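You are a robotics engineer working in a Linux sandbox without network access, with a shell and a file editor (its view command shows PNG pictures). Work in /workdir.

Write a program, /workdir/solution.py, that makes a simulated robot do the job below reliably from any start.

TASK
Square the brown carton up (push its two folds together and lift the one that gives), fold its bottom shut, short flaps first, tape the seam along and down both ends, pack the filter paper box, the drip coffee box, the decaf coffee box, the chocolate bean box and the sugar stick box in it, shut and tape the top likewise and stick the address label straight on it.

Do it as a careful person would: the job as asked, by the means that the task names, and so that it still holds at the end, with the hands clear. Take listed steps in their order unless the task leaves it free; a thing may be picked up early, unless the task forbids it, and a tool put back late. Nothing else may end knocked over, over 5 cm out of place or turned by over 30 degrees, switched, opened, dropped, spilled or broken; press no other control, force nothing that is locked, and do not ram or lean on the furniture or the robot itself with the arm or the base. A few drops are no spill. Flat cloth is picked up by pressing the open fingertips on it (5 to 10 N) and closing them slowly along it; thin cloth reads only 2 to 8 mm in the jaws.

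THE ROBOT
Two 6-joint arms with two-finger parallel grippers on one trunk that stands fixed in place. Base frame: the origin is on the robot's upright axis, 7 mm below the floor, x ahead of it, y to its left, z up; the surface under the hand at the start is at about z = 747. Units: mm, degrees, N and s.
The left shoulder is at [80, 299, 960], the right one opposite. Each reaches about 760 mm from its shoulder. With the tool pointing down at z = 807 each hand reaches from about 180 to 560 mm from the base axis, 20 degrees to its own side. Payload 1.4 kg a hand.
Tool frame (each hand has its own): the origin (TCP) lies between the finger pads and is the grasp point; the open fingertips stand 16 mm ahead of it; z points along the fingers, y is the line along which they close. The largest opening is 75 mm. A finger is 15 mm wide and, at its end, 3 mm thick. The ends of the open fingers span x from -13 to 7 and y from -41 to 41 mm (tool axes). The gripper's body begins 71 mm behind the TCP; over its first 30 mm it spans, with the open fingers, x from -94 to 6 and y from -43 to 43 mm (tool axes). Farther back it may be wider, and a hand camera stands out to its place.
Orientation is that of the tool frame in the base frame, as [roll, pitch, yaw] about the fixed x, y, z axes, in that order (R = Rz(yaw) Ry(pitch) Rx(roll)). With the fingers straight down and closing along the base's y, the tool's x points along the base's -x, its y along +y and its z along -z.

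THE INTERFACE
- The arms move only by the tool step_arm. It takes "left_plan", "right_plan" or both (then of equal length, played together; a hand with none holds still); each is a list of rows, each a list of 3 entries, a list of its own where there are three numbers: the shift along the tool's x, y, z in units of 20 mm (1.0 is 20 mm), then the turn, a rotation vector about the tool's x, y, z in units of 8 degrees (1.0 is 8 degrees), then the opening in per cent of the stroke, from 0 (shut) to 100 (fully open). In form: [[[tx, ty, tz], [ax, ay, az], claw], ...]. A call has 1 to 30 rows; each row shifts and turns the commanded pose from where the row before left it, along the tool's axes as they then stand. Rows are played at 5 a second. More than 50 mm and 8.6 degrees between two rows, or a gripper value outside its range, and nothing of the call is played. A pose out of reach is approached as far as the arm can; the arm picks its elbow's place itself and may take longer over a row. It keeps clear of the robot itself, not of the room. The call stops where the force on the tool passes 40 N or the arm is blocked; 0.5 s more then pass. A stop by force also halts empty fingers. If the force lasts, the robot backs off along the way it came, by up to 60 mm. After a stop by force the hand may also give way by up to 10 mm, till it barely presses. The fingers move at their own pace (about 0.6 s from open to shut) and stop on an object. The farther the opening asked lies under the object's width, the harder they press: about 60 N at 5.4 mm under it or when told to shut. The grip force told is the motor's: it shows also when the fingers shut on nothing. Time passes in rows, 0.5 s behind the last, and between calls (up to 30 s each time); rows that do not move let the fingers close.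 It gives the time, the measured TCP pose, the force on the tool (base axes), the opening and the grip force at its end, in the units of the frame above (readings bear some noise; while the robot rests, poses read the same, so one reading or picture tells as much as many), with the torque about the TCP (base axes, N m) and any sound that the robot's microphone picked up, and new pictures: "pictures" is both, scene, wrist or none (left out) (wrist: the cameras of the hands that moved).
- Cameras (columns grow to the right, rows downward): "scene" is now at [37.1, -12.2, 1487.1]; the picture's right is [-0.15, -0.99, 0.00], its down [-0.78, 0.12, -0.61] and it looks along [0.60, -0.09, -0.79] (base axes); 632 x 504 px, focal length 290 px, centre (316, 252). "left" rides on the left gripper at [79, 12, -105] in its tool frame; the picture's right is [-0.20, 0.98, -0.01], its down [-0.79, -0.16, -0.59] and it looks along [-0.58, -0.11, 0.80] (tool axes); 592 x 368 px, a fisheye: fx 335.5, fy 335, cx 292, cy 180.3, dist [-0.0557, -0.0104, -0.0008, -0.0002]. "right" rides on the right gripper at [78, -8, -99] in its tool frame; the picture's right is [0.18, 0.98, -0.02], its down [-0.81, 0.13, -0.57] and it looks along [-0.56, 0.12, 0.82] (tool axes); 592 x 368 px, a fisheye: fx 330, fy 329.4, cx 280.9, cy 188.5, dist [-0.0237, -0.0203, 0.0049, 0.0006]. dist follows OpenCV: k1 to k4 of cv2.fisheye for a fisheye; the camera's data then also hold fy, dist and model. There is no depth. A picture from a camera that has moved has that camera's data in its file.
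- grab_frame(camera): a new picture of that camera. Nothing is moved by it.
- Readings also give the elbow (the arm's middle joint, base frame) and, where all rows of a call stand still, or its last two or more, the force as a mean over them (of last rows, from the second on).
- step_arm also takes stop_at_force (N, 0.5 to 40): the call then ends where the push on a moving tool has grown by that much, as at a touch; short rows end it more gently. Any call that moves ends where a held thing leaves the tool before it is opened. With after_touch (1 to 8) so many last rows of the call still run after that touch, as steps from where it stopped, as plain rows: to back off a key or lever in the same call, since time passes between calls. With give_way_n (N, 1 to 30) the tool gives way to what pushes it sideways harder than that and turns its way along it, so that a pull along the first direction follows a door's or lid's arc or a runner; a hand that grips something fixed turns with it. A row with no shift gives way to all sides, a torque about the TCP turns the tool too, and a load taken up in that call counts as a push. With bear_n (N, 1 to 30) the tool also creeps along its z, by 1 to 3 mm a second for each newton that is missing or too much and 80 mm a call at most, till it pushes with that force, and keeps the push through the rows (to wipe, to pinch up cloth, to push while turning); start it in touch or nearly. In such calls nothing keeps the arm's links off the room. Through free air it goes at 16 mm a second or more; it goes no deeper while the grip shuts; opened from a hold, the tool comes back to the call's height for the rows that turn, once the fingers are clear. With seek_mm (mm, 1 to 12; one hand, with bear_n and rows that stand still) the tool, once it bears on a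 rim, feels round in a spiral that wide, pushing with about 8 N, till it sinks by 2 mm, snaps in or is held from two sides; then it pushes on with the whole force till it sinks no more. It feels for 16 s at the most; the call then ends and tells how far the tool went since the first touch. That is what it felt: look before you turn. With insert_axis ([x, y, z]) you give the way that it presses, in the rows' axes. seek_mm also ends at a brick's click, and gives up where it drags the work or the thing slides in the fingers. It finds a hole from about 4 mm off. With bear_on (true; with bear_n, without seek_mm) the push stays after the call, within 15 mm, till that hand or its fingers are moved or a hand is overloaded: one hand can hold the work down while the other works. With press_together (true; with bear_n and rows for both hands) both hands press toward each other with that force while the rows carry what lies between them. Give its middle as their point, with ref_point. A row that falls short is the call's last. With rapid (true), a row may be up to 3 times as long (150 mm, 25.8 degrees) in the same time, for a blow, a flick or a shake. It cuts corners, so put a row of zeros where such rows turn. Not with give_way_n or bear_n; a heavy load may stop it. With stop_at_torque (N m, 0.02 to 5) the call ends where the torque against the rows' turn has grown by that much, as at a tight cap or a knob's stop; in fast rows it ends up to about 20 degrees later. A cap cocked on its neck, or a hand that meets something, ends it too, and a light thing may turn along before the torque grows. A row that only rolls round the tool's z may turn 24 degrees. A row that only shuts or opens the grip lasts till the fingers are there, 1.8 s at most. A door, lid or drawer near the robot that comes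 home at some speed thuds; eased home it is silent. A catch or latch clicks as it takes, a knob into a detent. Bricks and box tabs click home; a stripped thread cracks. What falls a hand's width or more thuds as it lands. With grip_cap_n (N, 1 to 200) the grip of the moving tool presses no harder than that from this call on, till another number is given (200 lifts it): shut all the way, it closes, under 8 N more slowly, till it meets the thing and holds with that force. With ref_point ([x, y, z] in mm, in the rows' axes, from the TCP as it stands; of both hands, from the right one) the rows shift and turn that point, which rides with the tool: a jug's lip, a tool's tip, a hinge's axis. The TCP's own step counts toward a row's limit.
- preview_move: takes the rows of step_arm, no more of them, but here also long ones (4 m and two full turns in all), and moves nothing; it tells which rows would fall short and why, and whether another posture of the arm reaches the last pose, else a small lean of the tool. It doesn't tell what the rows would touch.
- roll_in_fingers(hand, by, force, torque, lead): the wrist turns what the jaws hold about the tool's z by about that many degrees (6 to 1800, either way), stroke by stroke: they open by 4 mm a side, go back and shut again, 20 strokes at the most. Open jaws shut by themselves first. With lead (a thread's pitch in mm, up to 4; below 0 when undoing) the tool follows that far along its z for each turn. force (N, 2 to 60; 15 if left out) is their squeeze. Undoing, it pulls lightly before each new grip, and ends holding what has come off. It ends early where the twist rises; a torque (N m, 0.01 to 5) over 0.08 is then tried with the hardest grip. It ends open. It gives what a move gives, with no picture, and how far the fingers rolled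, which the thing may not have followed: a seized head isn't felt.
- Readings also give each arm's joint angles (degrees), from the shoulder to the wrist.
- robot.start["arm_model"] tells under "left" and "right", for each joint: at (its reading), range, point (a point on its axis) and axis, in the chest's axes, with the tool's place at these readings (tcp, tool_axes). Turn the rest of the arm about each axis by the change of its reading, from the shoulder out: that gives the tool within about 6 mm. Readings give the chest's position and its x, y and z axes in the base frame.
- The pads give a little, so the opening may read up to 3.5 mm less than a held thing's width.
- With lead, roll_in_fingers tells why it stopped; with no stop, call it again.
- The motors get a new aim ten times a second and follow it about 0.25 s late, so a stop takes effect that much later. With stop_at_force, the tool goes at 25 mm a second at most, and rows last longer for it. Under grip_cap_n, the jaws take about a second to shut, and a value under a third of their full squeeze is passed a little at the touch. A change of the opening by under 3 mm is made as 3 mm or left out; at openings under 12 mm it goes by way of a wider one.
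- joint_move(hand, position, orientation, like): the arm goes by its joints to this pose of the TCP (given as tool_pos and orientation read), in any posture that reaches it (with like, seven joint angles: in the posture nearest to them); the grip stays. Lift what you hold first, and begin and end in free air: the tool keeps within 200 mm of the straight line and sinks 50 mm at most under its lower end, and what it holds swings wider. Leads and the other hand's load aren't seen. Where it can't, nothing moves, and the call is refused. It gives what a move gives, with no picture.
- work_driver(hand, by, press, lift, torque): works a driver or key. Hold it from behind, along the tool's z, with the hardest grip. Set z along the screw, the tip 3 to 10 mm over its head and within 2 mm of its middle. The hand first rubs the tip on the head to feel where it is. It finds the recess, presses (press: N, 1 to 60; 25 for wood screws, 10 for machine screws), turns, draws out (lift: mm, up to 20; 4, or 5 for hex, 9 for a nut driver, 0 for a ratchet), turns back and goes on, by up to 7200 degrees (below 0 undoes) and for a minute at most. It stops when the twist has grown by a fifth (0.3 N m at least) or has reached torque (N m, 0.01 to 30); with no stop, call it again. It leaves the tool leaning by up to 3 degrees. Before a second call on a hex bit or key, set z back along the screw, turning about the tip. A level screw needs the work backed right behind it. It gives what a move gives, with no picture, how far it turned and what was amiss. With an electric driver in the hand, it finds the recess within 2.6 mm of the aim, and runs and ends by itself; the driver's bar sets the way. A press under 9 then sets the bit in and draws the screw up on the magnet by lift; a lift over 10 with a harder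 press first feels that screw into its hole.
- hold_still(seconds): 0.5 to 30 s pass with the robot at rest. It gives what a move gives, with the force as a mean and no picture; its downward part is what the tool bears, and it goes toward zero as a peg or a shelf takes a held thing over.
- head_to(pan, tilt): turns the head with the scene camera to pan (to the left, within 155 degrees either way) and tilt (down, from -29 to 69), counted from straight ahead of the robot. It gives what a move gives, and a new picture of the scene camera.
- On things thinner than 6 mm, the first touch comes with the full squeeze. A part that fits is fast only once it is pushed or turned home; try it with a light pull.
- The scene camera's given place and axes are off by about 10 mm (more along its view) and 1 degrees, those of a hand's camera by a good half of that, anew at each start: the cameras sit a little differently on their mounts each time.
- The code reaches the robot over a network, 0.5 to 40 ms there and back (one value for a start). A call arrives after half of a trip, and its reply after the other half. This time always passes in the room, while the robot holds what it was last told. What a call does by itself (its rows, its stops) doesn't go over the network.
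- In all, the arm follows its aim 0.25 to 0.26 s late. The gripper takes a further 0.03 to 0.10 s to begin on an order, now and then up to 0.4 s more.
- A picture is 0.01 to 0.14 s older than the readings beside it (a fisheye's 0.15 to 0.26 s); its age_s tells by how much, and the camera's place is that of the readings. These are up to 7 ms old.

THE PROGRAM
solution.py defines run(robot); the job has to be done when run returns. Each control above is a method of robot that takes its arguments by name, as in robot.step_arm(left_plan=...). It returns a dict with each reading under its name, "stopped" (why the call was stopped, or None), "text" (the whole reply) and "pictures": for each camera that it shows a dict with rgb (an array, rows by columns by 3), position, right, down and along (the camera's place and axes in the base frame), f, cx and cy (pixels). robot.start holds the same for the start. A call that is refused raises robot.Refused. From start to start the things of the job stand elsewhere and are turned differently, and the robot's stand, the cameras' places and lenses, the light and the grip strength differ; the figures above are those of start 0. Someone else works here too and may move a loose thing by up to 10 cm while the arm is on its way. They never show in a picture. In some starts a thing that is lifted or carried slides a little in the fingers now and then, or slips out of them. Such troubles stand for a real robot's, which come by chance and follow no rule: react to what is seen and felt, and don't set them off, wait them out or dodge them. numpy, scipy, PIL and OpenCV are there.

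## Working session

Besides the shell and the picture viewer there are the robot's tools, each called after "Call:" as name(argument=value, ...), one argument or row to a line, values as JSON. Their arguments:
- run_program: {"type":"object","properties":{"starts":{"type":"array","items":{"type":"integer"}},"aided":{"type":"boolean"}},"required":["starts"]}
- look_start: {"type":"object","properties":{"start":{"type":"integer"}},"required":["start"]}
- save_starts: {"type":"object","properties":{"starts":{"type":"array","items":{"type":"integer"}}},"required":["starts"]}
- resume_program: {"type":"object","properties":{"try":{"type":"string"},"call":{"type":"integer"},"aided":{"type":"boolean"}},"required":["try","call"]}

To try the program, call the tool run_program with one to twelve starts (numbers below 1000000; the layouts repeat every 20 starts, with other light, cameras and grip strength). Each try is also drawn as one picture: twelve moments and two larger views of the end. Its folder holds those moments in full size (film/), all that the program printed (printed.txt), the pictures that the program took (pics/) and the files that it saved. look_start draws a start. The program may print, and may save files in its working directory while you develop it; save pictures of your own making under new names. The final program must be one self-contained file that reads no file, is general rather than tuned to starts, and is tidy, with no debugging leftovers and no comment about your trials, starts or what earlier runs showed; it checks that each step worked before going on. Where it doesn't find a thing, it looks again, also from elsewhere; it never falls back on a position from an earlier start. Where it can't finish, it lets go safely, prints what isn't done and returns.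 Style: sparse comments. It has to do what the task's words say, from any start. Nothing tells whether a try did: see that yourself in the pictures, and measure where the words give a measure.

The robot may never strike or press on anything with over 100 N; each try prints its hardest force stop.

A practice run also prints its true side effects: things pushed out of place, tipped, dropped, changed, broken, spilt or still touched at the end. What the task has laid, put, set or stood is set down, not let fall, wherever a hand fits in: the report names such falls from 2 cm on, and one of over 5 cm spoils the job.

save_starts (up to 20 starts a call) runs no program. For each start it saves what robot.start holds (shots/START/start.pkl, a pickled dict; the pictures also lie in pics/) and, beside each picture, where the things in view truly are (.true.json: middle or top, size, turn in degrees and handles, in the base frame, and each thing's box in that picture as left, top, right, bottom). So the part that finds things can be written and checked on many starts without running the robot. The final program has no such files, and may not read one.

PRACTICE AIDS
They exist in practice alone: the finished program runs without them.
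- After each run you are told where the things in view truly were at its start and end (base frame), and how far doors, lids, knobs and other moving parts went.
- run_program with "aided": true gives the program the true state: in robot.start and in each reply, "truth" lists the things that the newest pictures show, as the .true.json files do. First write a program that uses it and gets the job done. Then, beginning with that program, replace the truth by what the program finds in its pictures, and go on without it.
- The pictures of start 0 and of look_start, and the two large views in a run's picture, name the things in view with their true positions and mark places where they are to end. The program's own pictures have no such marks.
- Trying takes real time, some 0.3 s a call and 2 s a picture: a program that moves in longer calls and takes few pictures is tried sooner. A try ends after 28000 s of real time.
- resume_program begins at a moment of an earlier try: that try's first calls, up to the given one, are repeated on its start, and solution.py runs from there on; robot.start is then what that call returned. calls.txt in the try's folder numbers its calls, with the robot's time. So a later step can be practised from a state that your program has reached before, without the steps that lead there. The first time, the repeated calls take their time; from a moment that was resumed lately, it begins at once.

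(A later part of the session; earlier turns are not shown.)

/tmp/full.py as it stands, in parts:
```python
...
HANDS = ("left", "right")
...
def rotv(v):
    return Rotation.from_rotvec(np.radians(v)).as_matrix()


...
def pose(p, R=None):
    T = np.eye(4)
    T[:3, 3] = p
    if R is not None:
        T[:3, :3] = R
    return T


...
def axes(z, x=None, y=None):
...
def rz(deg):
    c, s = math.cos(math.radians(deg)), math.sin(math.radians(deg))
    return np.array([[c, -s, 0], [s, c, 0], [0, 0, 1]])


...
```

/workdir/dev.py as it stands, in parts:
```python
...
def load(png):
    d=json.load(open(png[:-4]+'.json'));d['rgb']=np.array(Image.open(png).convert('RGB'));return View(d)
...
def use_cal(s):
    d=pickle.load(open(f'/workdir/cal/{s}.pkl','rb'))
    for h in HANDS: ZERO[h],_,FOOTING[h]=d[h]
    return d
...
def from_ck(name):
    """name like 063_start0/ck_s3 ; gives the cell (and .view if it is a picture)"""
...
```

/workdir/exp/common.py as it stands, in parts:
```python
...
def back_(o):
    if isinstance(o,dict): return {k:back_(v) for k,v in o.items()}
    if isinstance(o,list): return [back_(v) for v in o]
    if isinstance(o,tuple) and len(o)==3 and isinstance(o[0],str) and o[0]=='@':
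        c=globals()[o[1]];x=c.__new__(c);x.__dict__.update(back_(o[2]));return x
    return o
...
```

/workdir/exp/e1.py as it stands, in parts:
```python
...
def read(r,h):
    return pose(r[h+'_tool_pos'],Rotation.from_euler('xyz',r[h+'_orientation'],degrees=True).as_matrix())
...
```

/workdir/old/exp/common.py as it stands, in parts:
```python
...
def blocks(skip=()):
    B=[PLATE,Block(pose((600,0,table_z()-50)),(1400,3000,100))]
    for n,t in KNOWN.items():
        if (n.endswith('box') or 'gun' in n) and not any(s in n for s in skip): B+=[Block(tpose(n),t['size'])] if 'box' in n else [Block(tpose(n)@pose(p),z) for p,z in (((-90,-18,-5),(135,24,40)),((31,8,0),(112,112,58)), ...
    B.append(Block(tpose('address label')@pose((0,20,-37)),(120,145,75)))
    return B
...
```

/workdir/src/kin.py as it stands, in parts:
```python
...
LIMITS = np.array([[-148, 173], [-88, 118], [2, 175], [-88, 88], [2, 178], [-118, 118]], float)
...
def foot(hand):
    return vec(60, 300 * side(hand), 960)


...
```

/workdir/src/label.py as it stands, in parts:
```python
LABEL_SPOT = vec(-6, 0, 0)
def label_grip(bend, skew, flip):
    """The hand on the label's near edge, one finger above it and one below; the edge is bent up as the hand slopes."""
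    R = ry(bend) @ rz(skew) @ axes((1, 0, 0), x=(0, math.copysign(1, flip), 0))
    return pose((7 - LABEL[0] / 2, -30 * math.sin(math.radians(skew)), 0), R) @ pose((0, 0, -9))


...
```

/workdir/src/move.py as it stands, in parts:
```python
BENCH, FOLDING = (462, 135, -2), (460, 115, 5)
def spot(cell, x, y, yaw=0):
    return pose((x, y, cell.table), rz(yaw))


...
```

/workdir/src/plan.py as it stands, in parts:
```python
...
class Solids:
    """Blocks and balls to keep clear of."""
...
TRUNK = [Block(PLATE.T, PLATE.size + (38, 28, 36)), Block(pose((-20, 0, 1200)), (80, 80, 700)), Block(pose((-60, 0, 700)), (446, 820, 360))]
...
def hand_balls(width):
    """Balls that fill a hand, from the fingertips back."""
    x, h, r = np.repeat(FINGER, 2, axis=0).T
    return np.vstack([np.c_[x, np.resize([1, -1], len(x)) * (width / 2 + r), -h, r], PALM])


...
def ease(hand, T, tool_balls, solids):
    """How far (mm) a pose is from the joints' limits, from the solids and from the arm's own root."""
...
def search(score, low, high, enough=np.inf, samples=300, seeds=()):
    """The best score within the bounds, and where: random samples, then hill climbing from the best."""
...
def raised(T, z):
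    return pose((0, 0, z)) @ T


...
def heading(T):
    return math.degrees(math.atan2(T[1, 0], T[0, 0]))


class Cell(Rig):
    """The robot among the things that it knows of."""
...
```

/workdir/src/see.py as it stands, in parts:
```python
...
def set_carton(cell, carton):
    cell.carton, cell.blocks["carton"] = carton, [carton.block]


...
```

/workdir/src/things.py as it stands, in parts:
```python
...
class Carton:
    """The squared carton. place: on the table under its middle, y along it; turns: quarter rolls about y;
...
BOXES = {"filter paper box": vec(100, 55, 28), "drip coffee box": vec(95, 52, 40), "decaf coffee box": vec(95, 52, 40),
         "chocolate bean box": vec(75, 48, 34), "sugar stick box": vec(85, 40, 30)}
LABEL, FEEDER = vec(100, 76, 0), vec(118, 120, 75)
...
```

```bash
cd /workdir && cat exp/common.py exp/full.py exp/x1.py mk.sh dryall.sh dev.py | cut -c1-220
```

```text
import os, sys, json, pickle, re, traceback
np.set_printoptions(precision=1,suppress=True,linewidth=200)
START=int(re.search(r'start(\d+)',os.getcwd()).group(1)) if 'start' in os.getcwd() else -1
DRY='DRY' in os.environ
LOG=open('log.txt','w')
def note(*a):
    if DRY and str(a[0])=='>': return
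    print(*a,file=LOG,flush=True)
KNOWN={}
def truth(r):
    T={t['name']:t for t in r.get('truth',[])}
    KNOWN.update(T)
    return T
def cstate(r):
    T=truth(r);s=''
    if 'brown carton' in T: c=T['brown carton'];s+='C%s y%g t%g '%(np.array(c['centre']).astype(int),c['yaw'],c['tilt'])
    for n,t in sorted(T.items()):
        if 'now' in t and abs(t['now'])>2.5 and 'carton' in n and not n.endswith('t wall'): s+=''.join(w[0] for w in n.split()[2:])+'=%.0f '%t['now']
    return s
def show(R,tag,hands=HANDS):
    if DRY: return
    r=R.last
    s='%s t=%.0f '%(tag,r['time_s'])
    for h in ([hands] if isinstance(hands,str) else hands):
        s+='%s%s e%s F%s o%.0f '%(h[0],R.at(h)[:3,3].round().astype(int),(R.at(h)[:3,3]-R.aim(h)[:3,3]).round().astype(int),np.array(r[h+'_force']).round().astype(int),r[h+'_opening'])
    note(re.sub(r'\[ +','[',re.sub(r' +',' ',s)),cstate(R.call('grab_frame',camera='scene')))
_call=Rig.call
NCALL=[0]
def call(self,name,**kw):
    r=_call(self,name,**kw);NCALL[0]+=1;truth(r)
    if DRY: self.heard+=['rip','rip','snap']
    extra=[l for l in r['text'].split('\n') if l and not re.match(r'(heard: (rip|, )+$|time_s|left_|right_|chest|head pan|left joints|right joints|stops so|stopped)',l) and 'mean' not in l and 'picture' not in l.lower()]
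    if (extra or r['stopped']) and name!='grab_frame': note('  !call',NCALL[0],(r['stopped'] or '')[:90],*[e.replace('approached as far as the arm can','')[:130] for e in extra])
    return r
Rig.call=call
_play=Rig.play
def play(self,paths,**kw):
    q={h:solve_arm(h,self.arms[h].sent)[0] for h in HANDS};m=999
    for i in range(0,len(next(iter(paths.values()))),2):
        for h,p in paths.items(): g=Goal(p[i][0]);g.push=p[i][2];q[h]=self.arms[h].strained(g)
        m=min(m,Solids([],moved(inv(FOOTING['left']),arm_balls('left',q['left'],PALM,True))).room(moved(inv(FOOTING['right']),arm_balls('right',q['right'],PALM,True))))
    if m<33: note('  tight',round(m),*['%s:%d'%(f.name,f.lineno) for f in traceback.extract_stack()[-5:-2]])
    return _play(self,paths,**kw)
Rig.play=play
def where(): return ' '.join('%s:%d'%(f.name,f.lineno) for f in traceback.extract_tb(sys.exc_info()[2])[1:5])
def away(robot): robot.head_to(pan=150,tilt=-20)
def flat_(o):
    if isinstance(o,dict): return {k:flat_(v) for k,v in o.items()}
    if isinstance(o,list): return [flat_(v) for v in o]
    if type(o).__name__ in ('Cell','Arm','Block','Carton','View'): return ('@',type(o).__name__,flat_({k:v for k,v in o.__dict__.items() if k not in('robot','last','rgb')}))
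    return o
def back_(o):
    if isinstance(o,dict): return {k:back_(v) for k,v in o.items()}
    if isinstance(o,list): return [back_(v) for v in o]
    if isinstance(o,tuple) and len(o)==3 and isinstance(o[0],str) and o[0]=='@':
        c=globals()[o[1]];x=c.__new__(c);x.__dict__.update(back_(o[2]));return x
    return o
def checkpoint(R,name,**extra):
    pickle.dump(dict(cal=(ZERO,FOOTING),cell=flat_(R),known=KNOWN,n=NCALL[0],start=START,extra=flat_(extra)),open('ck_%s.pkl'%name,'wb'))
def resumed(robot,path):
    d=pickle.load(open(path,'rb'));R=back_(d['cell']);R.robot=robot;R.last=robot.start
    R.white={k:(tuple(w)+(0.27,))[:4] for k,w in R.white.items()}
    KNOWN.update(d['known']);NCALL[0]=d['n'];ZERO.update(d['cal'][0]);FOOTING.update(d['cal'][1])
    if DRY:
        for h in HANDS:
            T=inv(FOOTING[h])@R.arms[h].sent;robot.put(h,T[:3,3],Rotation.from_matrix(T[:3,:3]));robot.r[h+'_opening']=R.arms[h].width
        R.last=dict(robot.r)
    return R,back_(d['extra'])
def tpose(n):
    t=KNOWN[n];return pose(t['centre'],rz(t['yaw']))
def bstate(R,name,F,h='left'):
    if DRY: return
    seen=name in truth(R.call('grab_frame',camera=h));t=KNOWN[name];D=inv(F)@tpose(name);note('   ',name[:5],D[:3,3].round(),round(wrap(heading(D),180)),'tilt',t['tilt'],'' if seen else 'UNSEEN')
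def snap(R,tag):
    if DRY: return
    R.look('right');R.look();t=KNOWN['address label'];note(tag,NCALL[0],(R.at('right')[:3,3]-R.aim('right')[:3,3]).round(),np.round(R.last['right_force']),round(R.opening('right'),1),{k:v for k,v in t.items() if k not in
def cached_ready(R):
    d=pickle.load(open('/workdir/cal/%d.pkl'%(START%20),'rb'));R.head=d['head']
    for h in HANDS: ZERO[h],R.arms[h].mount,FOOTING[h]=d[h];R.arms[h].sent=FOOTING[h]@R.arms[h].sent
    for h in HANDS: R.go(h, chain(h, vec(*PARK))[-1], STROKE, joints=True, speed=200)
    R.__dict__.update(back_(pickle.load(open('/workdir/cal/%d_seen.pkl'%(START%20),'rb'))))
if DRY:
    Rig.at=lambda s,h:s.aim(h)
    Rig.joints=lambda s,h:s.arms[h].q
    Rig.opening=lambda s,h:s.arms[h].width or (getattr(s,'dry_width',22) if s.holding[h] in BOXES or sys._getframe(1).f_code.co_name=='take_box' else 22 if s.holding[h] or sys._getframe(1).f_code.co_name=='grip_gun' else
    if 'KEEP' not in os.environ:
        Rig.look=lambda *a,**k:None
        find_gun_in=lambda c,v,*a:c.gun_home
        find_label_in=lambda c,v,*a:c.label
        find_flat_in=lambda c,v:c.flat
        find_carton_in=lambda c,v,*a:c.carton
        find_box_in=lambda c,v,n:c.blocks[n][0]
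        confirm_box=lambda *a:None
        label_offset=lambda *a:np.eye(4)
        see_held_gun=lambda R,h:R.at(h)@inv(R.gun_grip)
else:
    _look=Rig.look
    def look(R,*a,**k):
        v=_look(R,*a,**k)
        if R.white: checkpoint(R,'v%d'%NCALL[0],view=v,png=cv2.imencode('.png',v.rgb)[1])
        return v
    Rig.look=look
    _see_carton=see_carton
    def see_carton(R,*a):
        P0=R.carton.place;c=_see_carton(R,*a);D=inv(P0)@c.place;s=''
        if 'brown carton' in KNOWN:
            t=KNOWN['brown carton'];yaw=wrap(t['yaw']+90,180)
            p=np.array(t['centre'])-rz(yaw)@ry(90*c.turns+90)@vec(77,3,0);s='err %s %d tilt %g'%((c.place[:2,3]-p[:2]).round(),round(heading(c.place)-yaw),t['tilt'])
        note('carton@%d'%NCALL[0],c.turns,c.place[:2,3].round(),round(heading(c.place)),'off',D[:2,3].round(),round(heading(D)),'shear',round(c.shear),c.flaps[c.turns//2].round(),s)
        return c
def run_steps(R,first=0,last=99,cached=False):
    for i,(name,step) in enumerate(STEPS):
        if first<=i<=last:
            note('STEP',i,name,'call',NCALL[0],'t',round(R.last['time_s']),time.strftime('%H:%M'),'cpu',round(time.process_time()));checkpoint(R,'s%d'%i)
            if not persist(R,cached_ready if i==0 and (cached or DRY) else step,1 if DRY else TRIES): note('GAVE UP');break
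    else: note('STEP',min(last+1,len(STEPS)),'END call',NCALL[0]);checkpoint(R,'s%d'%min(last+1,len(STEPS)))
TRIES=4
def vnote(*a):
    if 'KEEP' in os.environ: note(*a)
def run(robot):
    R=Cell(robot);truth(robot.start)
    try: run_steps(R)
    except Exception: note('CRASH',traceback.format_exc()[-900:])
    away(robot)
def run(robot):
    cell,_=resumed(robot,'/workdir/runs/074_start4/ck_s6.pkl');cell.blocks['trunk']=TRUNK
    try: run_steps(cell,6,7)
    except Exception: note('CRASH',traceback.format_exc()[-900:])
    away(robot)
TRIES=2
#!/bin/bash
cd /workdir; cat $(for f in $(cat src/ORDER); do echo src/$f.py; done) exp/common.py exp/$1.py > solution.py; python3 -m py_compile solution.py; python3 dry.py $2 | tail -3; date +%H:%M
#!/bin/bash
cd /workdir; cat $(for f in $(cat src/ORDER); do echo src/$f.py; done) exp/common.py exp/full.py > /tmp/full.py
echo ${@:-$(seq 0 19)} | tr ' ' '\n' | OMP_NUM_THREADS=1 OPENBLAS_NUM_THREADS=1 SOL=/tmp/full.py xargs -P2 -I{} sh -c 'python3 dry.py $((1000+{})) > /tmp/dryout{}.txt 2>&1'
import sys,pickle,json,glob,os
for f in open('/workdir/src/ORDER').read().split():
    exec(open(f'/workdir/src/{f}.py').read())
from PIL import Image
np.set_printoptions(precision=2,suppress=True,linewidth=200)
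def load(png):
    d=json.load(open(png[:-4]+'.json'));d['rgb']=np.array(Image.open(png).convert('RGB'));return View(d)
def tile(ims,cols,out='/workdir/v/a.png'):
    h=max(i.shape[0] for i in ims);w=max(i.shape[1] for i in ims)
    cols=min(cols,len(ims))
    W=np.zeros((h*((len(ims)+cols-1)//cols),w*cols,3),np.uint8)
    for k,i in enumerate(ims):
        if i.ndim==2:i=np.dstack([i]*3)
        W[(k//cols)*h:(k//cols)*h+i.shape[0],(k%cols)*w:(k%cols)*w+i.shape[1]]=i
    Image.fromarray(W).save(out)

def note(*a): print(*a)
class FakeRobot:
    def __init__(s,n): s.start=pickle.load(open(f'/workdir/shots/{n}/start.pkl','rb'))
def load_views(f):
    out=[]
    for d in pickle.load(open(f,'rb')):
        v=View.__new__(View);v.__dict__.update(d);out.append(v)
    return out
def true_things(s):
    return {t['name']:t for c in ('scene','left','right') for t in json.load(open(f'/workdir/shots/{s}/pics/000_{c}.true.json'))['things']}

def ortho(v,F,xr,yr,z,s=3,grid=20):
    X,Y=np.meshgrid(np.arange(xr[0],xr[1],1/s),np.arange(yr[1],yr[0],-1/s))
    P=apply(F,np.dstack([X,Y,np.full_like(X,z)]))
    uv=v.project(P).astype(np.float32)
    im=cv2.remap(v.rgb,uv[...,0],uv[...,1],cv2.INTER_CUBIC)
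    im=(255*(im/255.)**0.7).astype(np.uint8)
    if grid:
        for x in range(-(-xr[0]//grid)*grid,xr[1],grid):
            cv2.putText(im,str(x),(int((x-xr[0])*s)-10,10),0,0.35,(255,255,0))
            for y in range(-(-yr[0]//grid)*grid,yr[1],grid):
                cv2.circle(im,(int((x-xr[0])*s),int((yr[1]-y)*s)),1,(0,255,0),-1)
                cv2.putText(im,str(y),(0,int((yr[1]-y)*s)+4),0,0.35,(255,255,0))
    return im
def use_cal(s):
    d=pickle.load(open(f'/workdir/cal/{s}.pkl','rb'))
    for h in HANDS: ZERO[h],_,FOOTING[h]=d[h]
    return d
def layout(s,boxes=True):
    K=json.load(open(f'/workdir/cal/{s}_truth.json'))
    if isinstance(K,list): K={t['name']:t for t in K}
    K={**true_things(s),**K}
    tp=lambda n:pose(K[n]['centre'],rz(K[n]['yaw']))
    c=Cell.__new__(Cell);c.table=min(t['foot_top_z'][0] for n,t in K.items() if n.endswith('box'))
    c.blocks={'trunk':TRUNK,'table':[Block(pose((600,0,c.table-50)),(1400,3000,100))]}
    for n,t in K.items():
        if n.endswith('box') and boxes: c.blocks[n]=[Block(tp(n),t['size'])]
    c.gun_home=tp('red tape gun');c.blocks['gun']=gun_blocks(c.gun_home)
    c.blocks['feeder']=[Block(tp('address label')@pose((0,20,-37)),(120,145,75))]
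    k=K['brown carton inside'];c.flat=pose((*k['top'][:2],c.table),rz(k['yaw']+90))@pose((44.5,0,0))
    if boxes: c.blocks['carton']=[Block(c.flat@pose((0,-75,6)),(253,372,12))]
    c.K=K;return c
def from_ck(name):
    """name like 063_start0/ck_s3 ; gives the cell (and .view if it is a picture)"""
    os.environ['DRY']=os.environ['KEEP']='1';d=os.getcwd();os.chdir('/tmp/dry_start0')
    if 'back_' not in globals(): exec(open('/workdir/exp/common.py').read().replace("LOG=open('log.txt','w')","LOG=sys.stdout"),globals())
    os.chdir(d)
    if not name: return
    class F(FakeRobot):
        r={}
        def put(s,*a):pass
    c,x=resumed(F(0),(name if name[0]=='/' else '/workdir/runs/'+name)+'.pkl')
    if 'view' in x: c.view=x['view'];c.view.rgb=cv2.imdecode(x['png'],1);c.view.white=c.white[c.view.camera]
    return c
def why(c,h,T,balls,skip=()):
    q,m=solve_arm(h,T);B=arm_balls(h,q,balls);W=arm_balls(h,q,balls,True)
    g={n:Solids(bl).gaps(B) for n,bl in c.blocks.items() if n not in skip}
    n=min(g,key=lambda n:g[n].min());i=g[n].argmin()
    print(q.round(),round(m),n,round(g[n].min()),i,(B[i]-(0,0,c.table,0)).round(),T[:3,2].round(2),'self',round(Solids([],W[-6:]).room(W[:len(balls)])))
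IMS=[]
def spy(size=260,only=None):
    """draw every match() into IMS"""
    global match
    M=match
    def match(layers,*a):
        out=M(layers,*a);v=out[0]
        view,w,shape=layers[-1];P=view.project(np.vstack(shape(v)));c=(P.max(0)+P.min(0))/2;r=np.ptp(P,axis=0).max()*0.72;k=size/(2*r)
        A=np.array([[k,0,(r-c[0])*k],[0,k,(r-c[1])*k]])
        for im,sh in [((255*(view.rgb/255.)**0.7).astype(np.uint8),shape)]+[(np.dstack([(w*100+128).astype(np.uint8)]*3),sh) for _,w,sh in layers][:only]:
            im=cv2.warpAffine(im,A,(size,size),flags=cv2.INTER_NEAREST)
            for p in sh(v): cv2.polylines(im,[cv2.convexHull(((view.project(p)-c+r)*k).round().astype(np.int32))],True,(0,255,0))
            IMS.append(im)
        return out
def vnote(*a): print(*a)
```

```bash
cd /workdir && cat > /tmp/t1.py <<'E'
exec(open('/workdir/dev.py').read())
from_ck('')
for s in range(20):
    d=back_(pickle.load(open('/workdir/cal/%d_seen.pkl'%s,'rb')))
    print(s,'label',d['label'][:3,3].round(),round(heading(d['label'])),'gun',d['gun_home'][:2,3].round(),round(heading(d['gun_home'])),'flat',d['flat'][:2,3].round(),round(heading(d['flat'])),'table',round(d['table']))
print(LIMITS, foot('right'))
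E
python3 /tmp/t1.py; cat src/kin.py | sed -n 60,147p
```

```text
0 label [ 372. -430.  823.] -4 gun [ 471. -283.] 7 flat [435.  50.] -4 table 748
1 label [ 368. -387.  815.] 5 gun [ 434. -234.] 3 flat [354.  99.] 5 table 740
2 label [ 467. -423.  807.] 3 gun [ 536. -274.] -4 flat [473.  61.] 4 table 732
3 label [ 533. -373.  809.] 13 gun [ 469. -187.] -5 flat [466. 231.] -24 table 734
4 label [ 302. -328.  806.] 11 gun [ 470. -152.] -11 flat [333. 186.] 16 table 731
5 label [ 451. -532.  813.] -30 gun [ 490. -357.] -12 flat [445.  -2.] -12 table 738
6 label [ 320. -444.  820.] -28 gun [ 399. -284.] -11 flat [365.  22.] 9 table 745
7 label [ 412. -307.  810.] -9 gun [ 558. -145.] -25 flat [530. 220.] -27 table 735
8 label [ 366. -387.  810.] -26 gun [ 468. -221.] -16 flat [497. 171.] -25 table 735
9 label [ 416. -402.  824.] 18 gun [ 475. -211.] -4 flat [364.  88.] -9 table 749
10 label [ 319. -512.  806.] 3 gun [ 352. -297.] -2 flat [388.  23.] -3 table 731
11 label [ 534. -474.  821.] -12 gun [ 497. -292.] 3 flat [444.  23.] 18 table 746
12 label [ 303. -483.  818.] -21 gun [ 386. -296.] -15 flat [273.  74.] 13 table 743
13 label [ 377. -376.  806.] 18 gun [ 468. -187.] 15 flat [428. 169.] 19 table 731
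14 label [ 478. -362.  817.] -1 gun [ 557. -221.] 9 flat [519. 120.] 0 table 742
15 label [ 439. -406.  818.] -10 gun [ 525. -235.] 8 flat [400.  84.] 15 table 743
16 label [ 584. -447.  811.] 15 gun [ 494. -258.] -7 flat [513.  62.] -11 table 736
17 label [ 471. -353.  824.] -13 gun [ 476. -170.] 23 flat [357. 156.] 0 table 749
18 label [ 330. -410.  810.] 1 gun [ 349. -264.] 20 flat [435. 100.] -9 table 735
19 label [ 487. -495.  826.] -86 gun [ 506. -286.] 36 flat [453.  44.] 11 table 751
[[-148.  173.]
 [ -88.  118.]
 [   2.  175.]
 [ -88.   88.]
 [   2.  178.]
 [-118.  118.]] [  60. -300.  960.]
        y = unit(y - z * np.dot(y, z))
    return np.column_stack([np.cross(y, z), y, z])


def blend(A, B, s):
    return pose(A[:3, 3] + s * (B[:3, 3] - A[:3, 3]), A[:3, :3] @ rotv(s * logr(A[:3, :3].T @ B[:3, :3])))


def wrap(a, period=360.0):
    return (a + period / 2) % period - period / 2


UPPER, FORE, FORE_BEND, WRIST, REACH, OFFSET = 264.0, 252.2, 13.76, 74.0, 166.3, 44.0
LIMITS = np.array([[-148, 173], [-88, 118], [2, 175], [-88, 88], [2, 178], [-118, 118]], float)
# Filled in by the calibration: how each arm's foot and joints lie off their readings.
FOOTING = {hand: np.eye(4) for hand in HANDS}
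ZERO = {hand: np.zeros(6) for hand in HANDS}


def side(hand):
    return 1.0 if hand == "left" else -1.0


def other(hand):
    return "right" if hand == "left" else "left"


def rx(deg):
    c, s = math.cos(math.radians(deg)), math.sin(math.radians(deg))
    return np.array([[1, 0, 0], [0, c, -s], [0, s, c]])


def ry(deg):
    c, s = math.cos(math.radians(deg)), math.sin(math.radians(deg))
    return np.array([[c, 0, s], [0, 1, 0], [-s, 0, c]])


def rz(deg):
    c, s = math.cos(math.radians(deg)), math.sin(math.radians(deg))
    return np.array([[c, -s, 0], [s, c, 0], [0, 0, 1]])


def foot(hand):
    return vec(60, 300 * side(hand), 960)


def chain(hand, q):
    """Shoulder, elbow, wrist, knuckle and tool pose at these joint angles."""
    s = side(hand)
    R = FOOTING[hand][:3, :3] @ rz(-s * q[0])
    shoulder = apply(FOOTING[hand], foot(hand)) + 20 * R[:, 0]
    elbow = shoulder + UPPER * (R @ ry(q[1]))[:, 2]
    wrist = elbow + FORE * (R @ ry(q[1] + q[2] - FORE_BEND))[:, 2]
    R = R @ ry(q[1] + q[2] + q[3])
    knuckle = wrist + WRIST * R[:, 2]
    R = R @ rx(-s * (q[4] - 90)) @ rz(-s * q[5])
    return shoulder, elbow, wrist, knuckle, pose(knuckle + R @ vec(OFFSET, 0, REACH), R)


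def solve_arm(hand, T):
    s, F = side(hand), FOOTING[hand]
    R = F[:3, :3].T @ T[:3, :3]
    k = (T[:3, 3] - F[:3, 3]) @ F[:3, :3] - R @ vec(OFFSET, 0, REACH) - foot(hand)
    turn = math.atan2(k[1], k[0])
    c, n = math.cos(turn), math.sin(turn)
    L = np.array([[c, n, 0], [-n, c, 0], [0, 0, 1]]) @ R
    swing = -math.asin(max(-1.0, min(1.0, L[1, 2])))
    pitch = math.atan2(L[0, 2], L[2, 2]) % (2 * math.pi)
    roll = math.atan2(L[1, 0], L[1, 1])
    r = math.hypot(k[0], k[1]) - 20 - WRIST * math.sin(pitch)
    h = k[2] - WRIST * math.cos(pitch)
    d = math.hypot(r, h)
    cos_bend = (d * d - UPPER ** 2 - FORE ** 2) / (2 * UPPER * FORE)
    bend = math.acos(max(-1.0, min(1.0, cos_bend)))
    lean = math.atan2(r, h) - math.atan2(FORE * math.sin(bend), UPPER + FORE * math.cos(bend))
    q = np.degrees([-s * turn, lean, bend, pitch - lean - bend, -s * swing, -s * roll])
    q += (0, 0, FORE_BEND, -FORE_BEND, 90, 0)
    read = q - ZERO[hand]
    return q, min((read - LIMITS[:, 0]).min(), (LIMITS[:, 1] - read).min(), (UPPER + FORE - 4 - d) / 2)


def jacobian(hand, q):
    s = side(hand)
    shoulder, elbow, wrist, knuckle, T = chain(hand, q)
    R = rz(-s * q[0]) @ ry(q[1] + q[2] + q[3])
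    spin = np.array([-s * UP, R[:, 1], R[:, 1], R[:, 1], -s * R[:, 0], -s * T[:3, 2]])
    points = np.array([shoulder, shoulder, elbow, wrist, knuckle, knuckle])
    return np.vstack([np.cross(spin, T[:3, 3] - points).T / 1000, spin.T])
```

```bash
cd /workdir && ./lg 075 4 10 11 | cut -c1-260; ./lg 075 7 10 11 | cut -c1-260
```

```text
STEP 10 stick the label on call 779 t 1488 08:18 cpu 153
carton@781 3 [464 136] -1 off [1 3] -1 shear 0 [90 90] err [-1 5] -1
label plan -3 [63.2 26.1 37.7 0.8]
off 790 [7 3 3] [0 0 -1] 0.0 {'centre': [306.0, -327.0, 806.0], 'yaw': -80.0, 'tilt': 0, 'foot_top_z': [805.0, 806.0]}
 held label [-10 -153.7 108.9] 0.0
TROUBLE the label is not seen in the hand stick_label:2304 lay_label:2249
carton@798 3 [464 135] -1 off [-1 0] 0 shear 0 [90 90] err [-1 4] -1
label plan -3 [64.1 25.4 36 1]
off 807 [5 -1 2] [1 0 -1] 0.4 {'centre': [306.0, -327.0, 806.0], 'yaw': -80.0, 'tilt': 0, 'foot_top_z': [805.0, 806.0]}
 held label [-69.9 -151 100] 0.0
TROUBLE the label is not seen in the hand stick_label:2304 lay_label:2249
carton@816 3 [464 135] -1 off [1 0] 0 shear 0 [90 90] err [-1 4] -1
label plan -3 [63.9 25.5 36.1 0.7]
off 825 [6 -2 1] [2 -1 0] 0.0 {'centre': [306.0, -327.0, 806.0], 'yaw': -80.0, 'tilt': 0, 'foot_top_z': [805.0, 806.0]}
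 held label [-17.9 -159.6 119.2] 0.0
TROUBLE the label is not seen in the hand stick_label:2304 lay_label:2249
carton@834 3 [464 135] -1 off [-1 0] 0 shear 0 [90 90] err [-1 4] -1
label plan -3 [65 24.8 34.8 0.7]
off 843 [4 -1 1] [0 0 -1] 0.0 {'centre': [306.0, -327.0, 806.0], 'yaw': -80.0, 'tilt': 0, 'foot_top_z': [805.0, 806.0]}
 held label [-58 -156.3 125.6] 0.0
TROUBLE the label is not seen in the hand stick_label:2304 lay_label:2249
GAVE UP
STEP 10 stick the label on call 922 t 1841 08:24 cpu 183
carton@924 3 [453 133] -2 off [-3 2] -2 shear 0 [90 90] err [-2 5] 0
label plan 8 [36.4 29.5 -1.1 -0.3]
off 932 [5 -4 1] [1 -1 -1] 0.0 {'centre': [390.0, -301.0, 877.0], 'yaw': -101.0, 'tilt': 44, 'foot_top_z': [843.0, 911.0]}
 held label [7.6 7.2 0.7] 0.99
carton@941 3 [452 131] -2 off [-1 -3] 0 shear 0 [90 90] err [-3 2] 0
pin 7 [-96.2 26.5 76]
over 944 [0 -4 -6] [-1 -2 0] 0.0 {'centre': [441.0, 132.0, 887.0], 'yaw': -93.0, 'tilt': 39, 'foot_top_z': [857.0, 918.0]}
laid 954 [1 -1 8] [-1 -3 5] 0.0 {'centre': [450.0, 124.0, 846.0], 'yaw': -94.0, 'tilt': 0, 'foot_top_z': [838.0, 854.0]}
pinned 959 [1 -1 8] [1 -2 4] 0.0 {'centre': [450.0, 124.0, 846.0], 'yaw': -94.0, 'tilt': 0, 'foot_top_z': [838.0, 853.0]}
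away 963 [2 -5 -4] [0 -1 0] 12.2 {'centre': [448.0, 124.0, 838.0], 'yaw': -94.0, 'tilt': 0, 'foot_top_z': [838.0, 838.0]}
carton@967 3 [452 134] -3 off [0 3] -1 shear 0 [90 90] err [-2 5] 0
 held label [2.5 -7.9 -0.7] 1.0
done 975 [8 -6 1] [1 -1 1] 12.2 {'centre': [448.0, 124.0, 838.0], 'yaw': -94.0, 'tilt': 0, 'foot_top_z': [838.0, 838.0]}
carton@976 3 [452 134] -3 off [0 0] 0 shear 0 [90 90] err [-2 5] 0
 held label [2.6 -8.3 -0.8] 1.0
STEP 11 END call 977
```

```bash
cd /workdir && cat > /tmp/t2.py <<'E'
exec(open('/workdir/dev.py').read())
from_ck('')
def cellof(s):
    use_cal(s)
    c=Cell.__new__(Cell);c.__dict__.update(back_(pickle.load(open('/workdir/cal/%d_seen.pkl'%s,'rb'))))
    c.blocks={k:v for k,v in c.blocks.items() if k not in BOXES};c.blocks['trunk']=TRUNK
    set_carton(c,Carton(spot(c,*BENCH),3,[[90,90],[90,90]]));return c
for s in (0,1,4,6,8,9,10,12,13,18):
  cell=cellof(s)
  for hand in HANDS:
    balls, others = hand_balls(24), cell.solids("carton")
    solids, target = Solids(cell.solids("feeder").blocks + cell.blocks["feeder"][:1]), cell.carton.rim @ pose(LABEL_SPOT)
    def parts(v):
        taking, laying = label_grip(v[0], *v[2:]), label_grip(*v[1:])
        a = [ease(hand, cell.label @ pose(p) @ taking, balls[8:], solids) for p in ((0, 0, 0), (-22, 0, 0), (-10, 0, 100))]
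        b = [ease(hand, target @ pose(p) @ laying, balls, others) - 10 for p in ((0, 0, 0), (18, 0, 90), (-35, 0, 10))]
        return a,b
    def score(v):
        a,b=parts(v)
        return min([10] + a+b) - abs(v[0] - 20) / 10 - abs(v[1] - 28) / 5 - abs(v[2]) / 15
    value, v = search(score, (5, 20, -85, -1), (45, 50, 85, 1), 9.8, 300)
    a,b=parts(v)
    print(s,hand,round(value),v.round(),np.round(a),np.round(b))
E
python3 /tmp/t2.py
```

```text
0 left 4 [ 45.  28. -59.   0.] [13. 10. 11.] [33. 59. 11.]
0 right 6 [20. 24. 44.  1.] [13. 11. 26.] [14. 16. 10.]
1 left -11 [ 45.  28. -56.   1.] [ 4. -5. 30.] [23. 62.  2.]
1 right 6 [28. 27. 47.  1.] [10. 10. 10.] [14. 16. 10.]
4 left -56 [ 45.  28. -54.   0.] [-45. -50.   1.] [17. 55. -7.]
4 right -12 [45. 28. 59.  0.] [-6. -5.  0.] [16. 18. 13.]
6 left 0 [ 45.  28. -51.   1.] [ 5.  6. 14.] [21. 60.  6.]
6 right -3 [35. 27. 65.  1.] [3. 3. 4.] [6. 7. 3.]
8 left 6 [ 36.  30. -33.  -0.] [12. 10. 21.] [36. 72. 10.]
8 right 3 [45. 22. 37.  0.] [ 9.  9. 46.] [14. 16.  9.]
9 left 3 [ 22.  28. -63.  -0.] [7. 7. 9.] [37. 45. 41.]
9 right 7 [20. 24. 32.  1.] [17. 35. 16.] [16. 18. 10.]
10 left -127 [ 20.  28. -61.  -1.] [-123. -121. -115.] [39. 53. 49.]
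10 right 7 [31. 27. 32.  1.] [15. 33. 13.] [16. 19. 10.]
12 left -20 [ 34.  28. -65.   0.] [-14. -14.  13.] [44. 46. 19.]
12 right 7 [20. 28. 47.  1.] [12. 12. 15.] [22. 24. 18.]
13 left -15 [ 17.  28. -84.  -1.] [-9. -8. 10.] [-2. -7.  0.]
13 right 6 [28. 23. 38.  1.] [13. 23. 11.] [14. 16. 10.]
18 left -27 [ 21.  28. -81.  -1.] [-22. -22.  14.] [-4. -4. -3.]
18 right 7 [23. 27. 45.  0.] [10. 10. 11.] [15. 17. 10.]
```

```bash
cd /workdir && cat > /tmp/t3.py <<'E'
exec(open('/tmp/t2.py').read().split('for s in (0,1')[0])
def label_grip(bend, twist, skew, flip):
    R = rotv((twist,bend,0)) @ rz(skew) @ axes((1, 0, 0), x=(0, math.copysign(1, flip), 0))
    return pose((7 - LABEL[0] / 2, -30 * math.sin(math.radians(skew)), 0), R) @ pose((0, 0, -9))
for s in (4,6,8):
  cell=cellof(s)
  for hand in HANDS:
   for lo,hi in ((-100,-30),(-30,30),(30,100)):
    for flip in (-1,1):
     balls, others = hand_balls(24), cell.solids("carton")
     solids = Solids(cell.solids("feeder").blocks + cell.blocks["feeder"][:1])
     def parts(v):
        taking = label_grip(*v,flip)
        return [ease(hand, T, balls[8:], solids) for T in (cell.label@taking, cell.label@taking@pose((0,0,-22)), raised(cell.label@taking,60))]
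     def score(v):
        return min([10] + parts(v)) - max(math.hypot(*v[:2])-20,0)/10 - max(math.hypot(*v[:2])-42,0)*3 - abs(v[2]) / 25
     value, v = search(score, (-10, -45, lo), (45, 45, hi), 9.8, 100)
     if value>-15:
      print(s,hand,flip,round(value),v.round(),np.round(parts(v)),end=' ')
      cell.blocks['feeder']=cell.blocks['feeder'][:1]
      why(cell,hand,cell.label@label_grip(*v,flip),balls[8:])
E
python3 /tmp/t3.py
```

```text
4 left -1 -7 [ 32.  27. -98.] [-1.  1. 16.] [ 61.  67.  84. -37.  59. 114.] 5 feeder -1 8 [ 273. -270.   56.    4.] [-0.1 -0.9 -0.4] self 241
4 left 1 -10 [  25.   33. -100.] [-4. -2.  2.] [ 69.  56.  89. -25.  65. -70.] 47 trunk -4 30 [ 176. -226.  132.   11.] [-0.1 -0.9 -0.5] self 244
4 right -1 -7 [ 27.  32. -99.] [-1.  1. 33.] [ 33.  52. 113.  68. 134.  27.] 21 feeder -1 8 [ 276. -269.   60.    4.] [-0.1 -0.9 -0.4] self 60
4 right -1 5 [  7. -33.  87.] [10. 15. 11.] [-49.  42. 117.  74.  65. 115.] 4 trunk 10 23 [ 191. -419.  141.   12.] [-0.1  0.8 -0.6] self 113
4 right 1 3 [ 14. -15.  66.] [ 6. 17.  6.] [-49.  56. 105.  78.  41. -57.] 11 trunk 6 39 [ 156. -454.  126.   24.] [ 0.2  0.9 -0.3] self 105
6 left -1 4 [  7.  18. -59.] [6. 7. 8.] [ 63.  87.  34. -10.  67.  79.] 2 feeder 6 2 [ 313. -382.   67.    3.] [ 0.1 -0.9 -0.3] self 245
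6 left 1 8 [ 15.  13. -58.] [11. 10. 23.] [ 71.  75.  58. -25.  74. -88.] 17 trunk 11 43 [ 207. -139.  192.   35.] [ 0.  -0.9 -0.3] self 244
6 left 1 -13 [ 39. -17. -30.] [-4. -9.  0.] [ 77.  84.  31.  -0.  99. -48.] 1 trunk -4 35 [ 196. -288.  169.   31.] [ 0.4 -0.8 -0.4] self 244
6 right -1 6 [ 23.  22. -57.] [10. 11. 33.] [ 10.  31. 130.  33. 148.   7.] 32 feeder 10 8 [ 322. -365.   73.    4.] [ 0.  -0.8 -0.5] self 72
6 right 1 8 [ -2.  18. -62.] [11. 10. 11.] [  20.   43.  138.   48.  156. -118.] 4 gun 12 27 [ 256. -305.   59.   11.] [ 0.  -1.  -0.3] self 108
6 right -1 -7 [ 41.  -8. -30.] [-3. -0. 48.] [ 14.  23. 156. -14. 148. -48.] 19 trunk -3 39 [ 187. -363.  175.   24.] [ 0.3 -0.8 -0.5] self 67
6 right 1 -4 [42.  0. 26.] [-1. -1.  9.] [-70.  15. 157. -10.  40.  46.] 18 trunk -1 39 [ 190. -362.  175.   24.] [ 0.8  0.1 -0.6] self 69
6 right 1 5 [ 30. -16.  67.] [ 9. 19. 39.] [-68.  47. 110.  61.  33. -20.] 27 feeder 9 9 [ 258. -491.   63.    4.] [ 0.7  0.6 -0.4] self 82
8 left -1 8 [ -5.  16. -40.] [12. 10. 13.] [ 63.  77.  70. -51.  88.  75.] 29 feeder 12 2 [ 350. -328.   67.    3.] [ 0.4 -0.9 -0.1] self 233
8 left 1 8 [ 18.   8. -47.] [13. 10. 32.] [ 69.  71.  71. -33.  85. -83.] 30 trunk 13 43 [ 212. -109.  198.   35.] [ 0.3 -0.9 -0.3] self 242
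8 left -1 8 [ 32.  -0. -30.] [13. 10. 26.] [ 65.  70.  67. -20.  94. 110.] 9 gun 13 32 [ 343. -229.   64.   11.] [ 0.5 -0.8 -0.5] self 245
8 left 1 8 [ 34.   3. -27.] [12. 11. 20.] [ 74.  76.  45.   1. 104. -66.] 8 trunk 12 42 [ 201. -197.  214.   38.] [ 0.5 -0.7 -0.5] self 244
8 right -1 8 [ -5.  16. -40.] [12. 10. 13.] [ 29.  46. 129.  33. 173.  42.] 6 feeder 12 2 [ 350. -328.   67.    3.] [ 0.4 -0.9 -0.1] self 126
8 right 1 7 [  2.  20. -63.] [11. 26. 13.] [  30.   47.  125.   62.  147. -115.] 4 gun 11 41 [ 335. -151.   70.   34.] [ 0.  -0.9 -0.3] self 129
8 right -1 8 [ 39. -15.  -3.] [13. 11. 26.] [ 18.  15. 171. -42. 129. -69.] 4 trunk 20 42 [ 189. -261.  230.   38.] [ 0.7 -0.5 -0.6] self 83
8 right 1 -1 [ 34. -24.  30.] [ 2.  5. 40.] [-47.   4. 167. -27.  56.  48.] 8 trunk 2 35 [ 195. -431.  194.   31.] [ 0.7  0.  -0.7] self 72
8 right -1 7 [  2. -12.  83.] [12. 13. 10.] [-62.  54. 122.  71.  32. 112.] 5 feeder 12 0 [ 309. -411.   63.    3.] [ 0.5  0.8 -0.2] self 118
8 right 1 7 [41. -1. 34.] [10. 10. 23.] [-56.  21. 161. -27.  38.  55.] 14 trunk 10 35 [ 180. -464.  155.   31.] [ 0.8  0.2 -0.6] self 78
```

```bash
cd /workdir && for s in 2 4 7 15; do echo == $s; grep -A16 "^pack drip" runs/075_start$s/log.txt | tail -n 16 | grep -v "hover\|^stop" | cut -c1-150 | sed 's/  */ /g' | sed '/^carton/,$d'; done; grep "label plan" runs/07*/log.txt | cut -c1-100 | head
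```

```text
== 2
 drip [ 3. 2. -5.] -1 tilt 2 
in t=1013 l[445 64 772] e[0 -1 7] F[0 1 0] o51 C[535 132 783] y-91 t90 bbf=90 bw=88 fbf=90 lbf=92 rbf=92 
 drip [-19. -58. 29.] 89 tilt 2 
shove 3 [27.7 7.3 -0. ]
down t=1028 l[484 90 771] e[0 3 1] F[-2 0 1] o0 r[367 74 798] e[-3 0 -3] F[0 0 0] o0 C[536 132 783] y-91 t90 bbf=90 bw=88 fbf=90 rbf=91 
 drip [-12. -57. 40.] -86 tilt 55 
shoved t=1031 l[435 91 766] e[-8 3 0] F[3 0 0] o0 r[368 73 798] e[-1 -1 -4] F[-3 -1 1] o0 C[536 133 783] y-91 t90 bbf=90 bw=88 fbf=90 lbf=91 rbf=90 
 drip [-52. -56. 33.] -81 tilt 90 
 drip [-52. -56. 33.] -81 tilt 90 
== 4
 drip [ 2. -2. 2.] 3 tilt 1 
in t=955 l[451 62 769] e[1 -2 5] F[0 1 -1] o51 C[542 128 783] y-91 t90 bbf=90 bw=88 fbf=90 lbf=92 rbf=94 
 drip [-16. -60. 32.] -89 tilt 4 
shove 3 [27.7 7.3 -0. ]
down t=971 l[501 83 790] e[13 -2 22] F[0 0 4] o15 r[380 72 802] e[6 -1 3] F[-1 -1 1] o0 C[547 132 783] y-90 t90 bbf=90 bw=88 fbf=90 lbf=91 rbf=90 
 drip [ 1. -57. 39.] -87 tilt 28 
shoved t=973 l[448 87 762] e[1 1 -3] F[3 0 0] o0 r[381 71 802] e[6 -1 3] F[-3 0 1] o0 C[547 133 783] y-89 t90 bbf=90 bw=88 fbf=90 lbf=90 rbf=90 
 drip [-43. -57. 35.] -79 tilt 90 
 drip [-43. -57. 35.] -80 tilt 90 
== 7
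 drip [ 3. -3. -1.] 0 tilt 1 
in t=1273 l[500 50 773] e[1 -2 4] F[0 1 0] o51 C[578 131 786] y-80 t90 bbf=90 bw=88 fbf=90 lbf=91 rbf=91 
 drip [-18. -59. 27.] -89 tilt 1 
shove 3 [28.2 10. -0.7]
down t=1291 l[533 80 770] e[-1 2 -3] F[2 1 1] o0 r[424 40 802] e[2 -5 -2] F[-2 0 0] o0 C[580 132 786] y-79 t90 bbf=90 bw=88 fbf=90 lbf=90 rbf=90 
 drip [ -6. -56. 36.] -78 tilt 79 
shoved t=1293 l[486 70 769] e[-7 -1 0] F[0 0 1] o0 r[425 39 801] e[3 -6 -3] F[-3 -1 1] o0 C[575 139 786] y-76 t90 bbf=90 bw=88 fbf=90 lbf=90 rbf=90 
 drip [-49. -60. 33.] -80 tilt 90 
 drip [-49. -60. 33.] -80 tilt 90 
== 15
 drip [ 1. -2. -1.] -2 tilt 1 
in t=944 l[445 62 782] e[1 -1 6] F[1 1 0] o51 C[536 127 793] y-92 t90 bbf=90 bw=88 fbf=90 lbf=92 rbf=93 
 drip [-17. -61. 28.] 89 tilt 2 
shove 3 [27.7 7. -0. ]
down t=959 l[483 88 777] e[0 3 -5] F[-2 1 0] o8 r[368 71 809] e[-1 -2 -2] F[-1 0 1] o0 C[536 127 793] y-92 t90 bbf=90 bw=88 fbf=90 lbf=91 rbf=91 
 drip [-20. -61. 27.] 90 tilt 1 
shoved t=962 l[442 88 775] e[0 2 -2] F[2 0 1] o0 r[369 71 809] e[0 -2 -3] F[-2 0 0] o0 C[536 127 793] y-92 t90 bbf=90 bw=88 fbf=90 lbf=91 rbf=90 
 drip [-51. -60. 27.] -89 tilt 0 
 drip [-51. -60. 27.] -89 tilt 0 
runs/074_start12/log.txt:label plan 6 [22.7 28.  48.5  0.9]
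runs/075_start15/log.txt:label plan 8 [38.4 28.  -0.2 -0.2]
runs/075_start2/log.txt:label plan 9 [34.4 27.9  0.4 -0.7]
runs/075_start4/log.txt:label plan -3 [63.2 26.1 37.7  0.8]
runs/075_start4/log.txt:label plan -3 [64.1 25.4 36.   1. ]
runs/075_start4/log.txt:label plan -3 [63.9 25.5 36.1  0.7]
runs/075_start4/log.txt:label plan -3 [65.  24.8 34.8  0.7]
runs/075_start7/log.txt:label plan 8 [36.4 29.5 -1.1 -0.3]
```

```bash
cd /workdir && ./lg 075 4 2 3 | cut -c1-200; ./lg 075 2 2 3 | cut -c1-200; ./lg 075 7 2 3 | cut -c1-200; grep -h "^square\|span" runs/07[0-4]*/log.txt | paste -s | cut -c1-900
```

```text
STEP 2 square the carton call 101 t 162 07:54 cpu 25
left []
square 14 [-135 0 16 0 -35 15 39 0]
open t=187 l[353 336 745] e[-2 -5 2] F[-6 13 2] o0 r[461 -20 768] e[0 1 -3] F[6 -14 0] o0 C[394 225 739] y-74 t3 bw=178 
open t=188 l[353 334 746] e[-2 -7 3] F[-7 24 0] o0 r[461 -11 775] e[0 10 4] F[8 -22 4] o0 C[395 226 732] y-73 t0 bw=167 
open t=191 l[350 335 745] e[-5 -6 1] F[-3 13 0] o0 r[461 11 831] e[5 15 11] F[4 -12 6] o0 C[395 225 733] y-71 t0 bw=142 
 span -20.63342112463306
 !call 120 stopped in row 20 (left hand): the force on the tool passed its limit at 40 N (the reading
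TROUBLE stopped in row 20 (left hand): the force on the tool passed its limit at 40 N (the readings are from after the stop) square_carton:2331 square
left []
TROUBLE the carton is not where it was square_carton:2330 make_room:2323 drag_flat:1500 confirm_carton:1265
left []
dragged t=250 l[379 263 756] e[-5 1 -1] F[1 -2 6] o40 r[436 63 757] e[-5 1 -1] F[-1 -2 9] o40 C[377 240 732] y-76 t0 bw=178 
left []
square 14 [-131 0 10 0 -34 15 41 0]
open t=280 l[340 351 746] e[-3 -1 2] F[-4 16 0] o0 r[444 -4 780] e[3 9 8] F[4 -16 5] o0 C[381 241 733] y-75 t0 bw=161 
open t=282 l[325 332 750] e[-18 -20 6] F[-8 19 0] o0 r[471 49 845] e[30 61 73] F[4 -18 19] o0 C[383 229 736] y-64 t2 bw=127 
open t=284 l[328 296 770] e[-14 -56 25] F[0 0 -1] o0 r[416 101 819] e[-21 96 -1] F[-2 -3 1] o0 C[375 180 748] y-67 t8 bw=61 
 span -158.86878955001592
over t=309 r[397 109 838] e[-4 0 -7] F[-1 -4 3] o0 C[383 122 732] y-78 t0 bw=45 
STEP 3 turn its bottom up call 176 t 320 07:57 cpu 52
carton@177 0 [383 120] 12 off [-26 18] -4 shear -3 [0 0] err [-2 0] 0
moved t=344 l[435 241 907] e[-2 -2 -1] F[-2 5 0] o0 r[473 -10 905] e[-3 3 -2] F[-1 -5 1] o0 C[379 89 870] y-85 t94 bw=76 
carton@193 1 [459 109] 5 off [-2 -6] 0 shear -7 [3 6] err [1 11] -1
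STEP 2 square the carton call 135 t 230 07:55 cpu 38
left []
square 14 [-22 0 11 0 -35 15 43 0]
open t=254 l[383 222 747] e[-1 -4 2] F[-1 15 4] o0 r[443 -145 773] e[2 1 -1] F[2 -15 0] o0 C[407 110 740] y-81 t4 bw=178 
open t=256 l[383 219 748] e[0 -7 3] F[-5 24 2] o0 r[446 -137 778] e[5 9 4] F[4 -25 4] o0 C[408 110 732] y-80 t0 bw=166 
open t=258 l[382 222 747] e[-1 -5 1] F[-2 13 -1] o0 r[446 -116 831] e[8 12 9] F[2 -13 6] o0 C[410 110 732] y-79 t0 bw=143 
 span -19.346516252127685
over t=283 r[394 89 843] e[-3 3 -4] F[0 -3 3] o0 C[406 106 732] y-80 t0 bw=45 
STEP 3 turn its bottom up call 165 t 294 07:57 cpu 47
carton@166 0 [403 104] 10 off [-3 19] 2 shear -2 [0 0] err [-4 1] 0
moved t=316 l[430 237 909] e[-4 -5 -1] F[-2 2 1] o0 r[474 -10 905] e[-2 2 -4] F[0 -4 0] o0 C[384 80 861] y-85 t89 bw=70 
carton@182 1 [459 109] 6 off [-1 -6] 1 shear -8 [4 10] err [2 10] -1
STEP 2 square the carton call 105 t 191 07:55 cpu 38
fetch sugar -67 -65 [1 12.5 -2.2 53.9 114.7] [715 492] -7
left [('sugar', np.False_)]
square 14 [-131 0 10 -1 -34 18 45 0]
open t=217 l[359 359 750] e[0 -3 2] F[-4 14 -2] o0 r[468 3 776] e[0 3 -2] F[6 -14 0] o0 bw=178 
open t=219 l[359 356 750] e[0 -6 2] F[-7 25 0] o0 r[468 12 786] e[0 12 8] F[7 -24 5] o0 bw=164 
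open t=221 l[353 355 750] e[-5 -6 1] F[-4 12 -1] o0 r[468 38 844] e[6 20 18] F[3 -13 8] o0 C[403 247 735] y-70 t0 bw=138 
 span -23.118727763875825
over t=246 r[420 122 844] e[-5 3 -7] F[-2 -2 2] o0 bw=45 
STEP 3 turn its bottom up call 135 t 258 07:56 cpu 50
carton@136 0 [424 145] 16 off [-4 26] -1 shear 0 [0 0] err [-6 7] 0
moved t=280 l[432 237 911] e[-1 -4 -1] F[-1 3 0] o0 r[475 -10 909] e[-1 2 -2] F[-1 -4 0] o0 C[383 80 868] y-85 t93 
carton@152 1 [457 112] 7 off [-3 -3] 2 shear -9 [2 5] err [-1 16] 0
square 14 [-53.  -0.  10.   0. -35.  15.  43.   0.]	  span -16.332207721192503	square 14 [-27.  -0.  13.   0. -35.  15.  42.   0.]	  span -16.133904657345454	square 14 [-25.   0.  14.   0. -35.  14.  42.  -0.]	  span -16.57341074816594	square 14 [-71.  -0.  10.   0. -35.  15.  41.   0.]	  span -15.762762621150046	square 14 [-71.  -0.  10.   0. -35.  15.  34.  -0.]	  span -17.93573088271779	square 14 [-80.   0.  11.  -0. -34.  15.  35.   1.]	  span -17.112812714453185	square 14 [-19.   0.  10.   0. -29.  15.  40.  -0.]	  span -17.819479951961227	square 14 [-138.   -0.   10.    0.  -31.   15.   41.   -0.]	TROUBLE stopped in row 6 (right hand): the arm was blocked; the commanded pose is now the measured one square_carton:2312 square_up:1530 span_after:1524 together:1351	square 14 [-135.    0.   10.    1.  -35.   15.   48.    0.]	TROUBLE stopped in row 5 (right hand): the arm was blocked (ha
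```

```bash
cd /workdir && sed -n '117,124p' runs/075_start4/calls.txt | cut -c1-300; head -c 900 runs/075_start4/printed.txt; ls runs/075_start4 | grep ck_v1[12]; python3 vw.py 075_start4 from=100 | head -12
```

```text
117 188.2 s grab_frame
118 190.8 s step_arm
119 190.8 s grab_frame
120 195.3 s step_arm
121 196.0 s joint_move
122 196.7 s joint_move
123 198.1 s step_arm
124 199.4 s step_arm
Trouble: stopped in row 20 (left hand): the force on the tool passed its limit at 40 N (the readings are from after the stop); the commanded pose is now the measured one.
Trouble: the carton is not where it was.
Trouble: stopped in row 6 (left hand): the held thing left the tool; the commanded pose is now the measured one.
Trouble: the label is not seen in the hand.
Trouble: the label is not seen in the hand.
Trouble: the label is not seen in the hand.
Trouble: the label is not seen in the hand.
ck_v127.pkl
ck_v128.pkl
ck_v129.pkl
100 101 102 103 104 105 106 109 127 128 129 130 131 134 137 138 139 140 141 144 150 151 154 177 180 193 196 199 207 210 218 219 222 234 237 265 268 279 282 294 295 297r 309l 310 320r 321 325 369r 370 380l 381 393 396 408 411 423 424 427 428 433l 444 449l 461 462 467l 476 483 484 489l 498 519 520 524l 533 540 541 545l 554 561 562 567l 577 585 589 602 605 615 619 667 670 682 683 685r 695l 696 706r 707 711 756r 757 766l 767 780 781 789r 790 794 797 798 806r 807 812 815 816 824r 825 830 833 834 842r 843 847
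```

```bash
cd /workdir && ls runs/075_start4/pics | wc -l; ls runs/075_start4/pics | sed -n '50,75p' | paste -s; cat runs/075_start4/calls.txt | grep -c grab; head -119 runs/075_start4/calls.txt | grep -c "grab\|head_to"
```

```text
502
049_right.png	051_right.json	051_right.png	054_right.json	054_right.png	056_right.json	056_right.png	058_right.json	058_right.png	061_right.json	061_right.png	063_right.json	063_right.png	066_scene.json	066_scene.png	067_scene.json	067_scene.png	068_scene.json	068_scene.png	069_scene.json	069_scene.png	070_scene.json	070_scene.png	071_scene.json	071_scene.png	076_left.json
244
55
```

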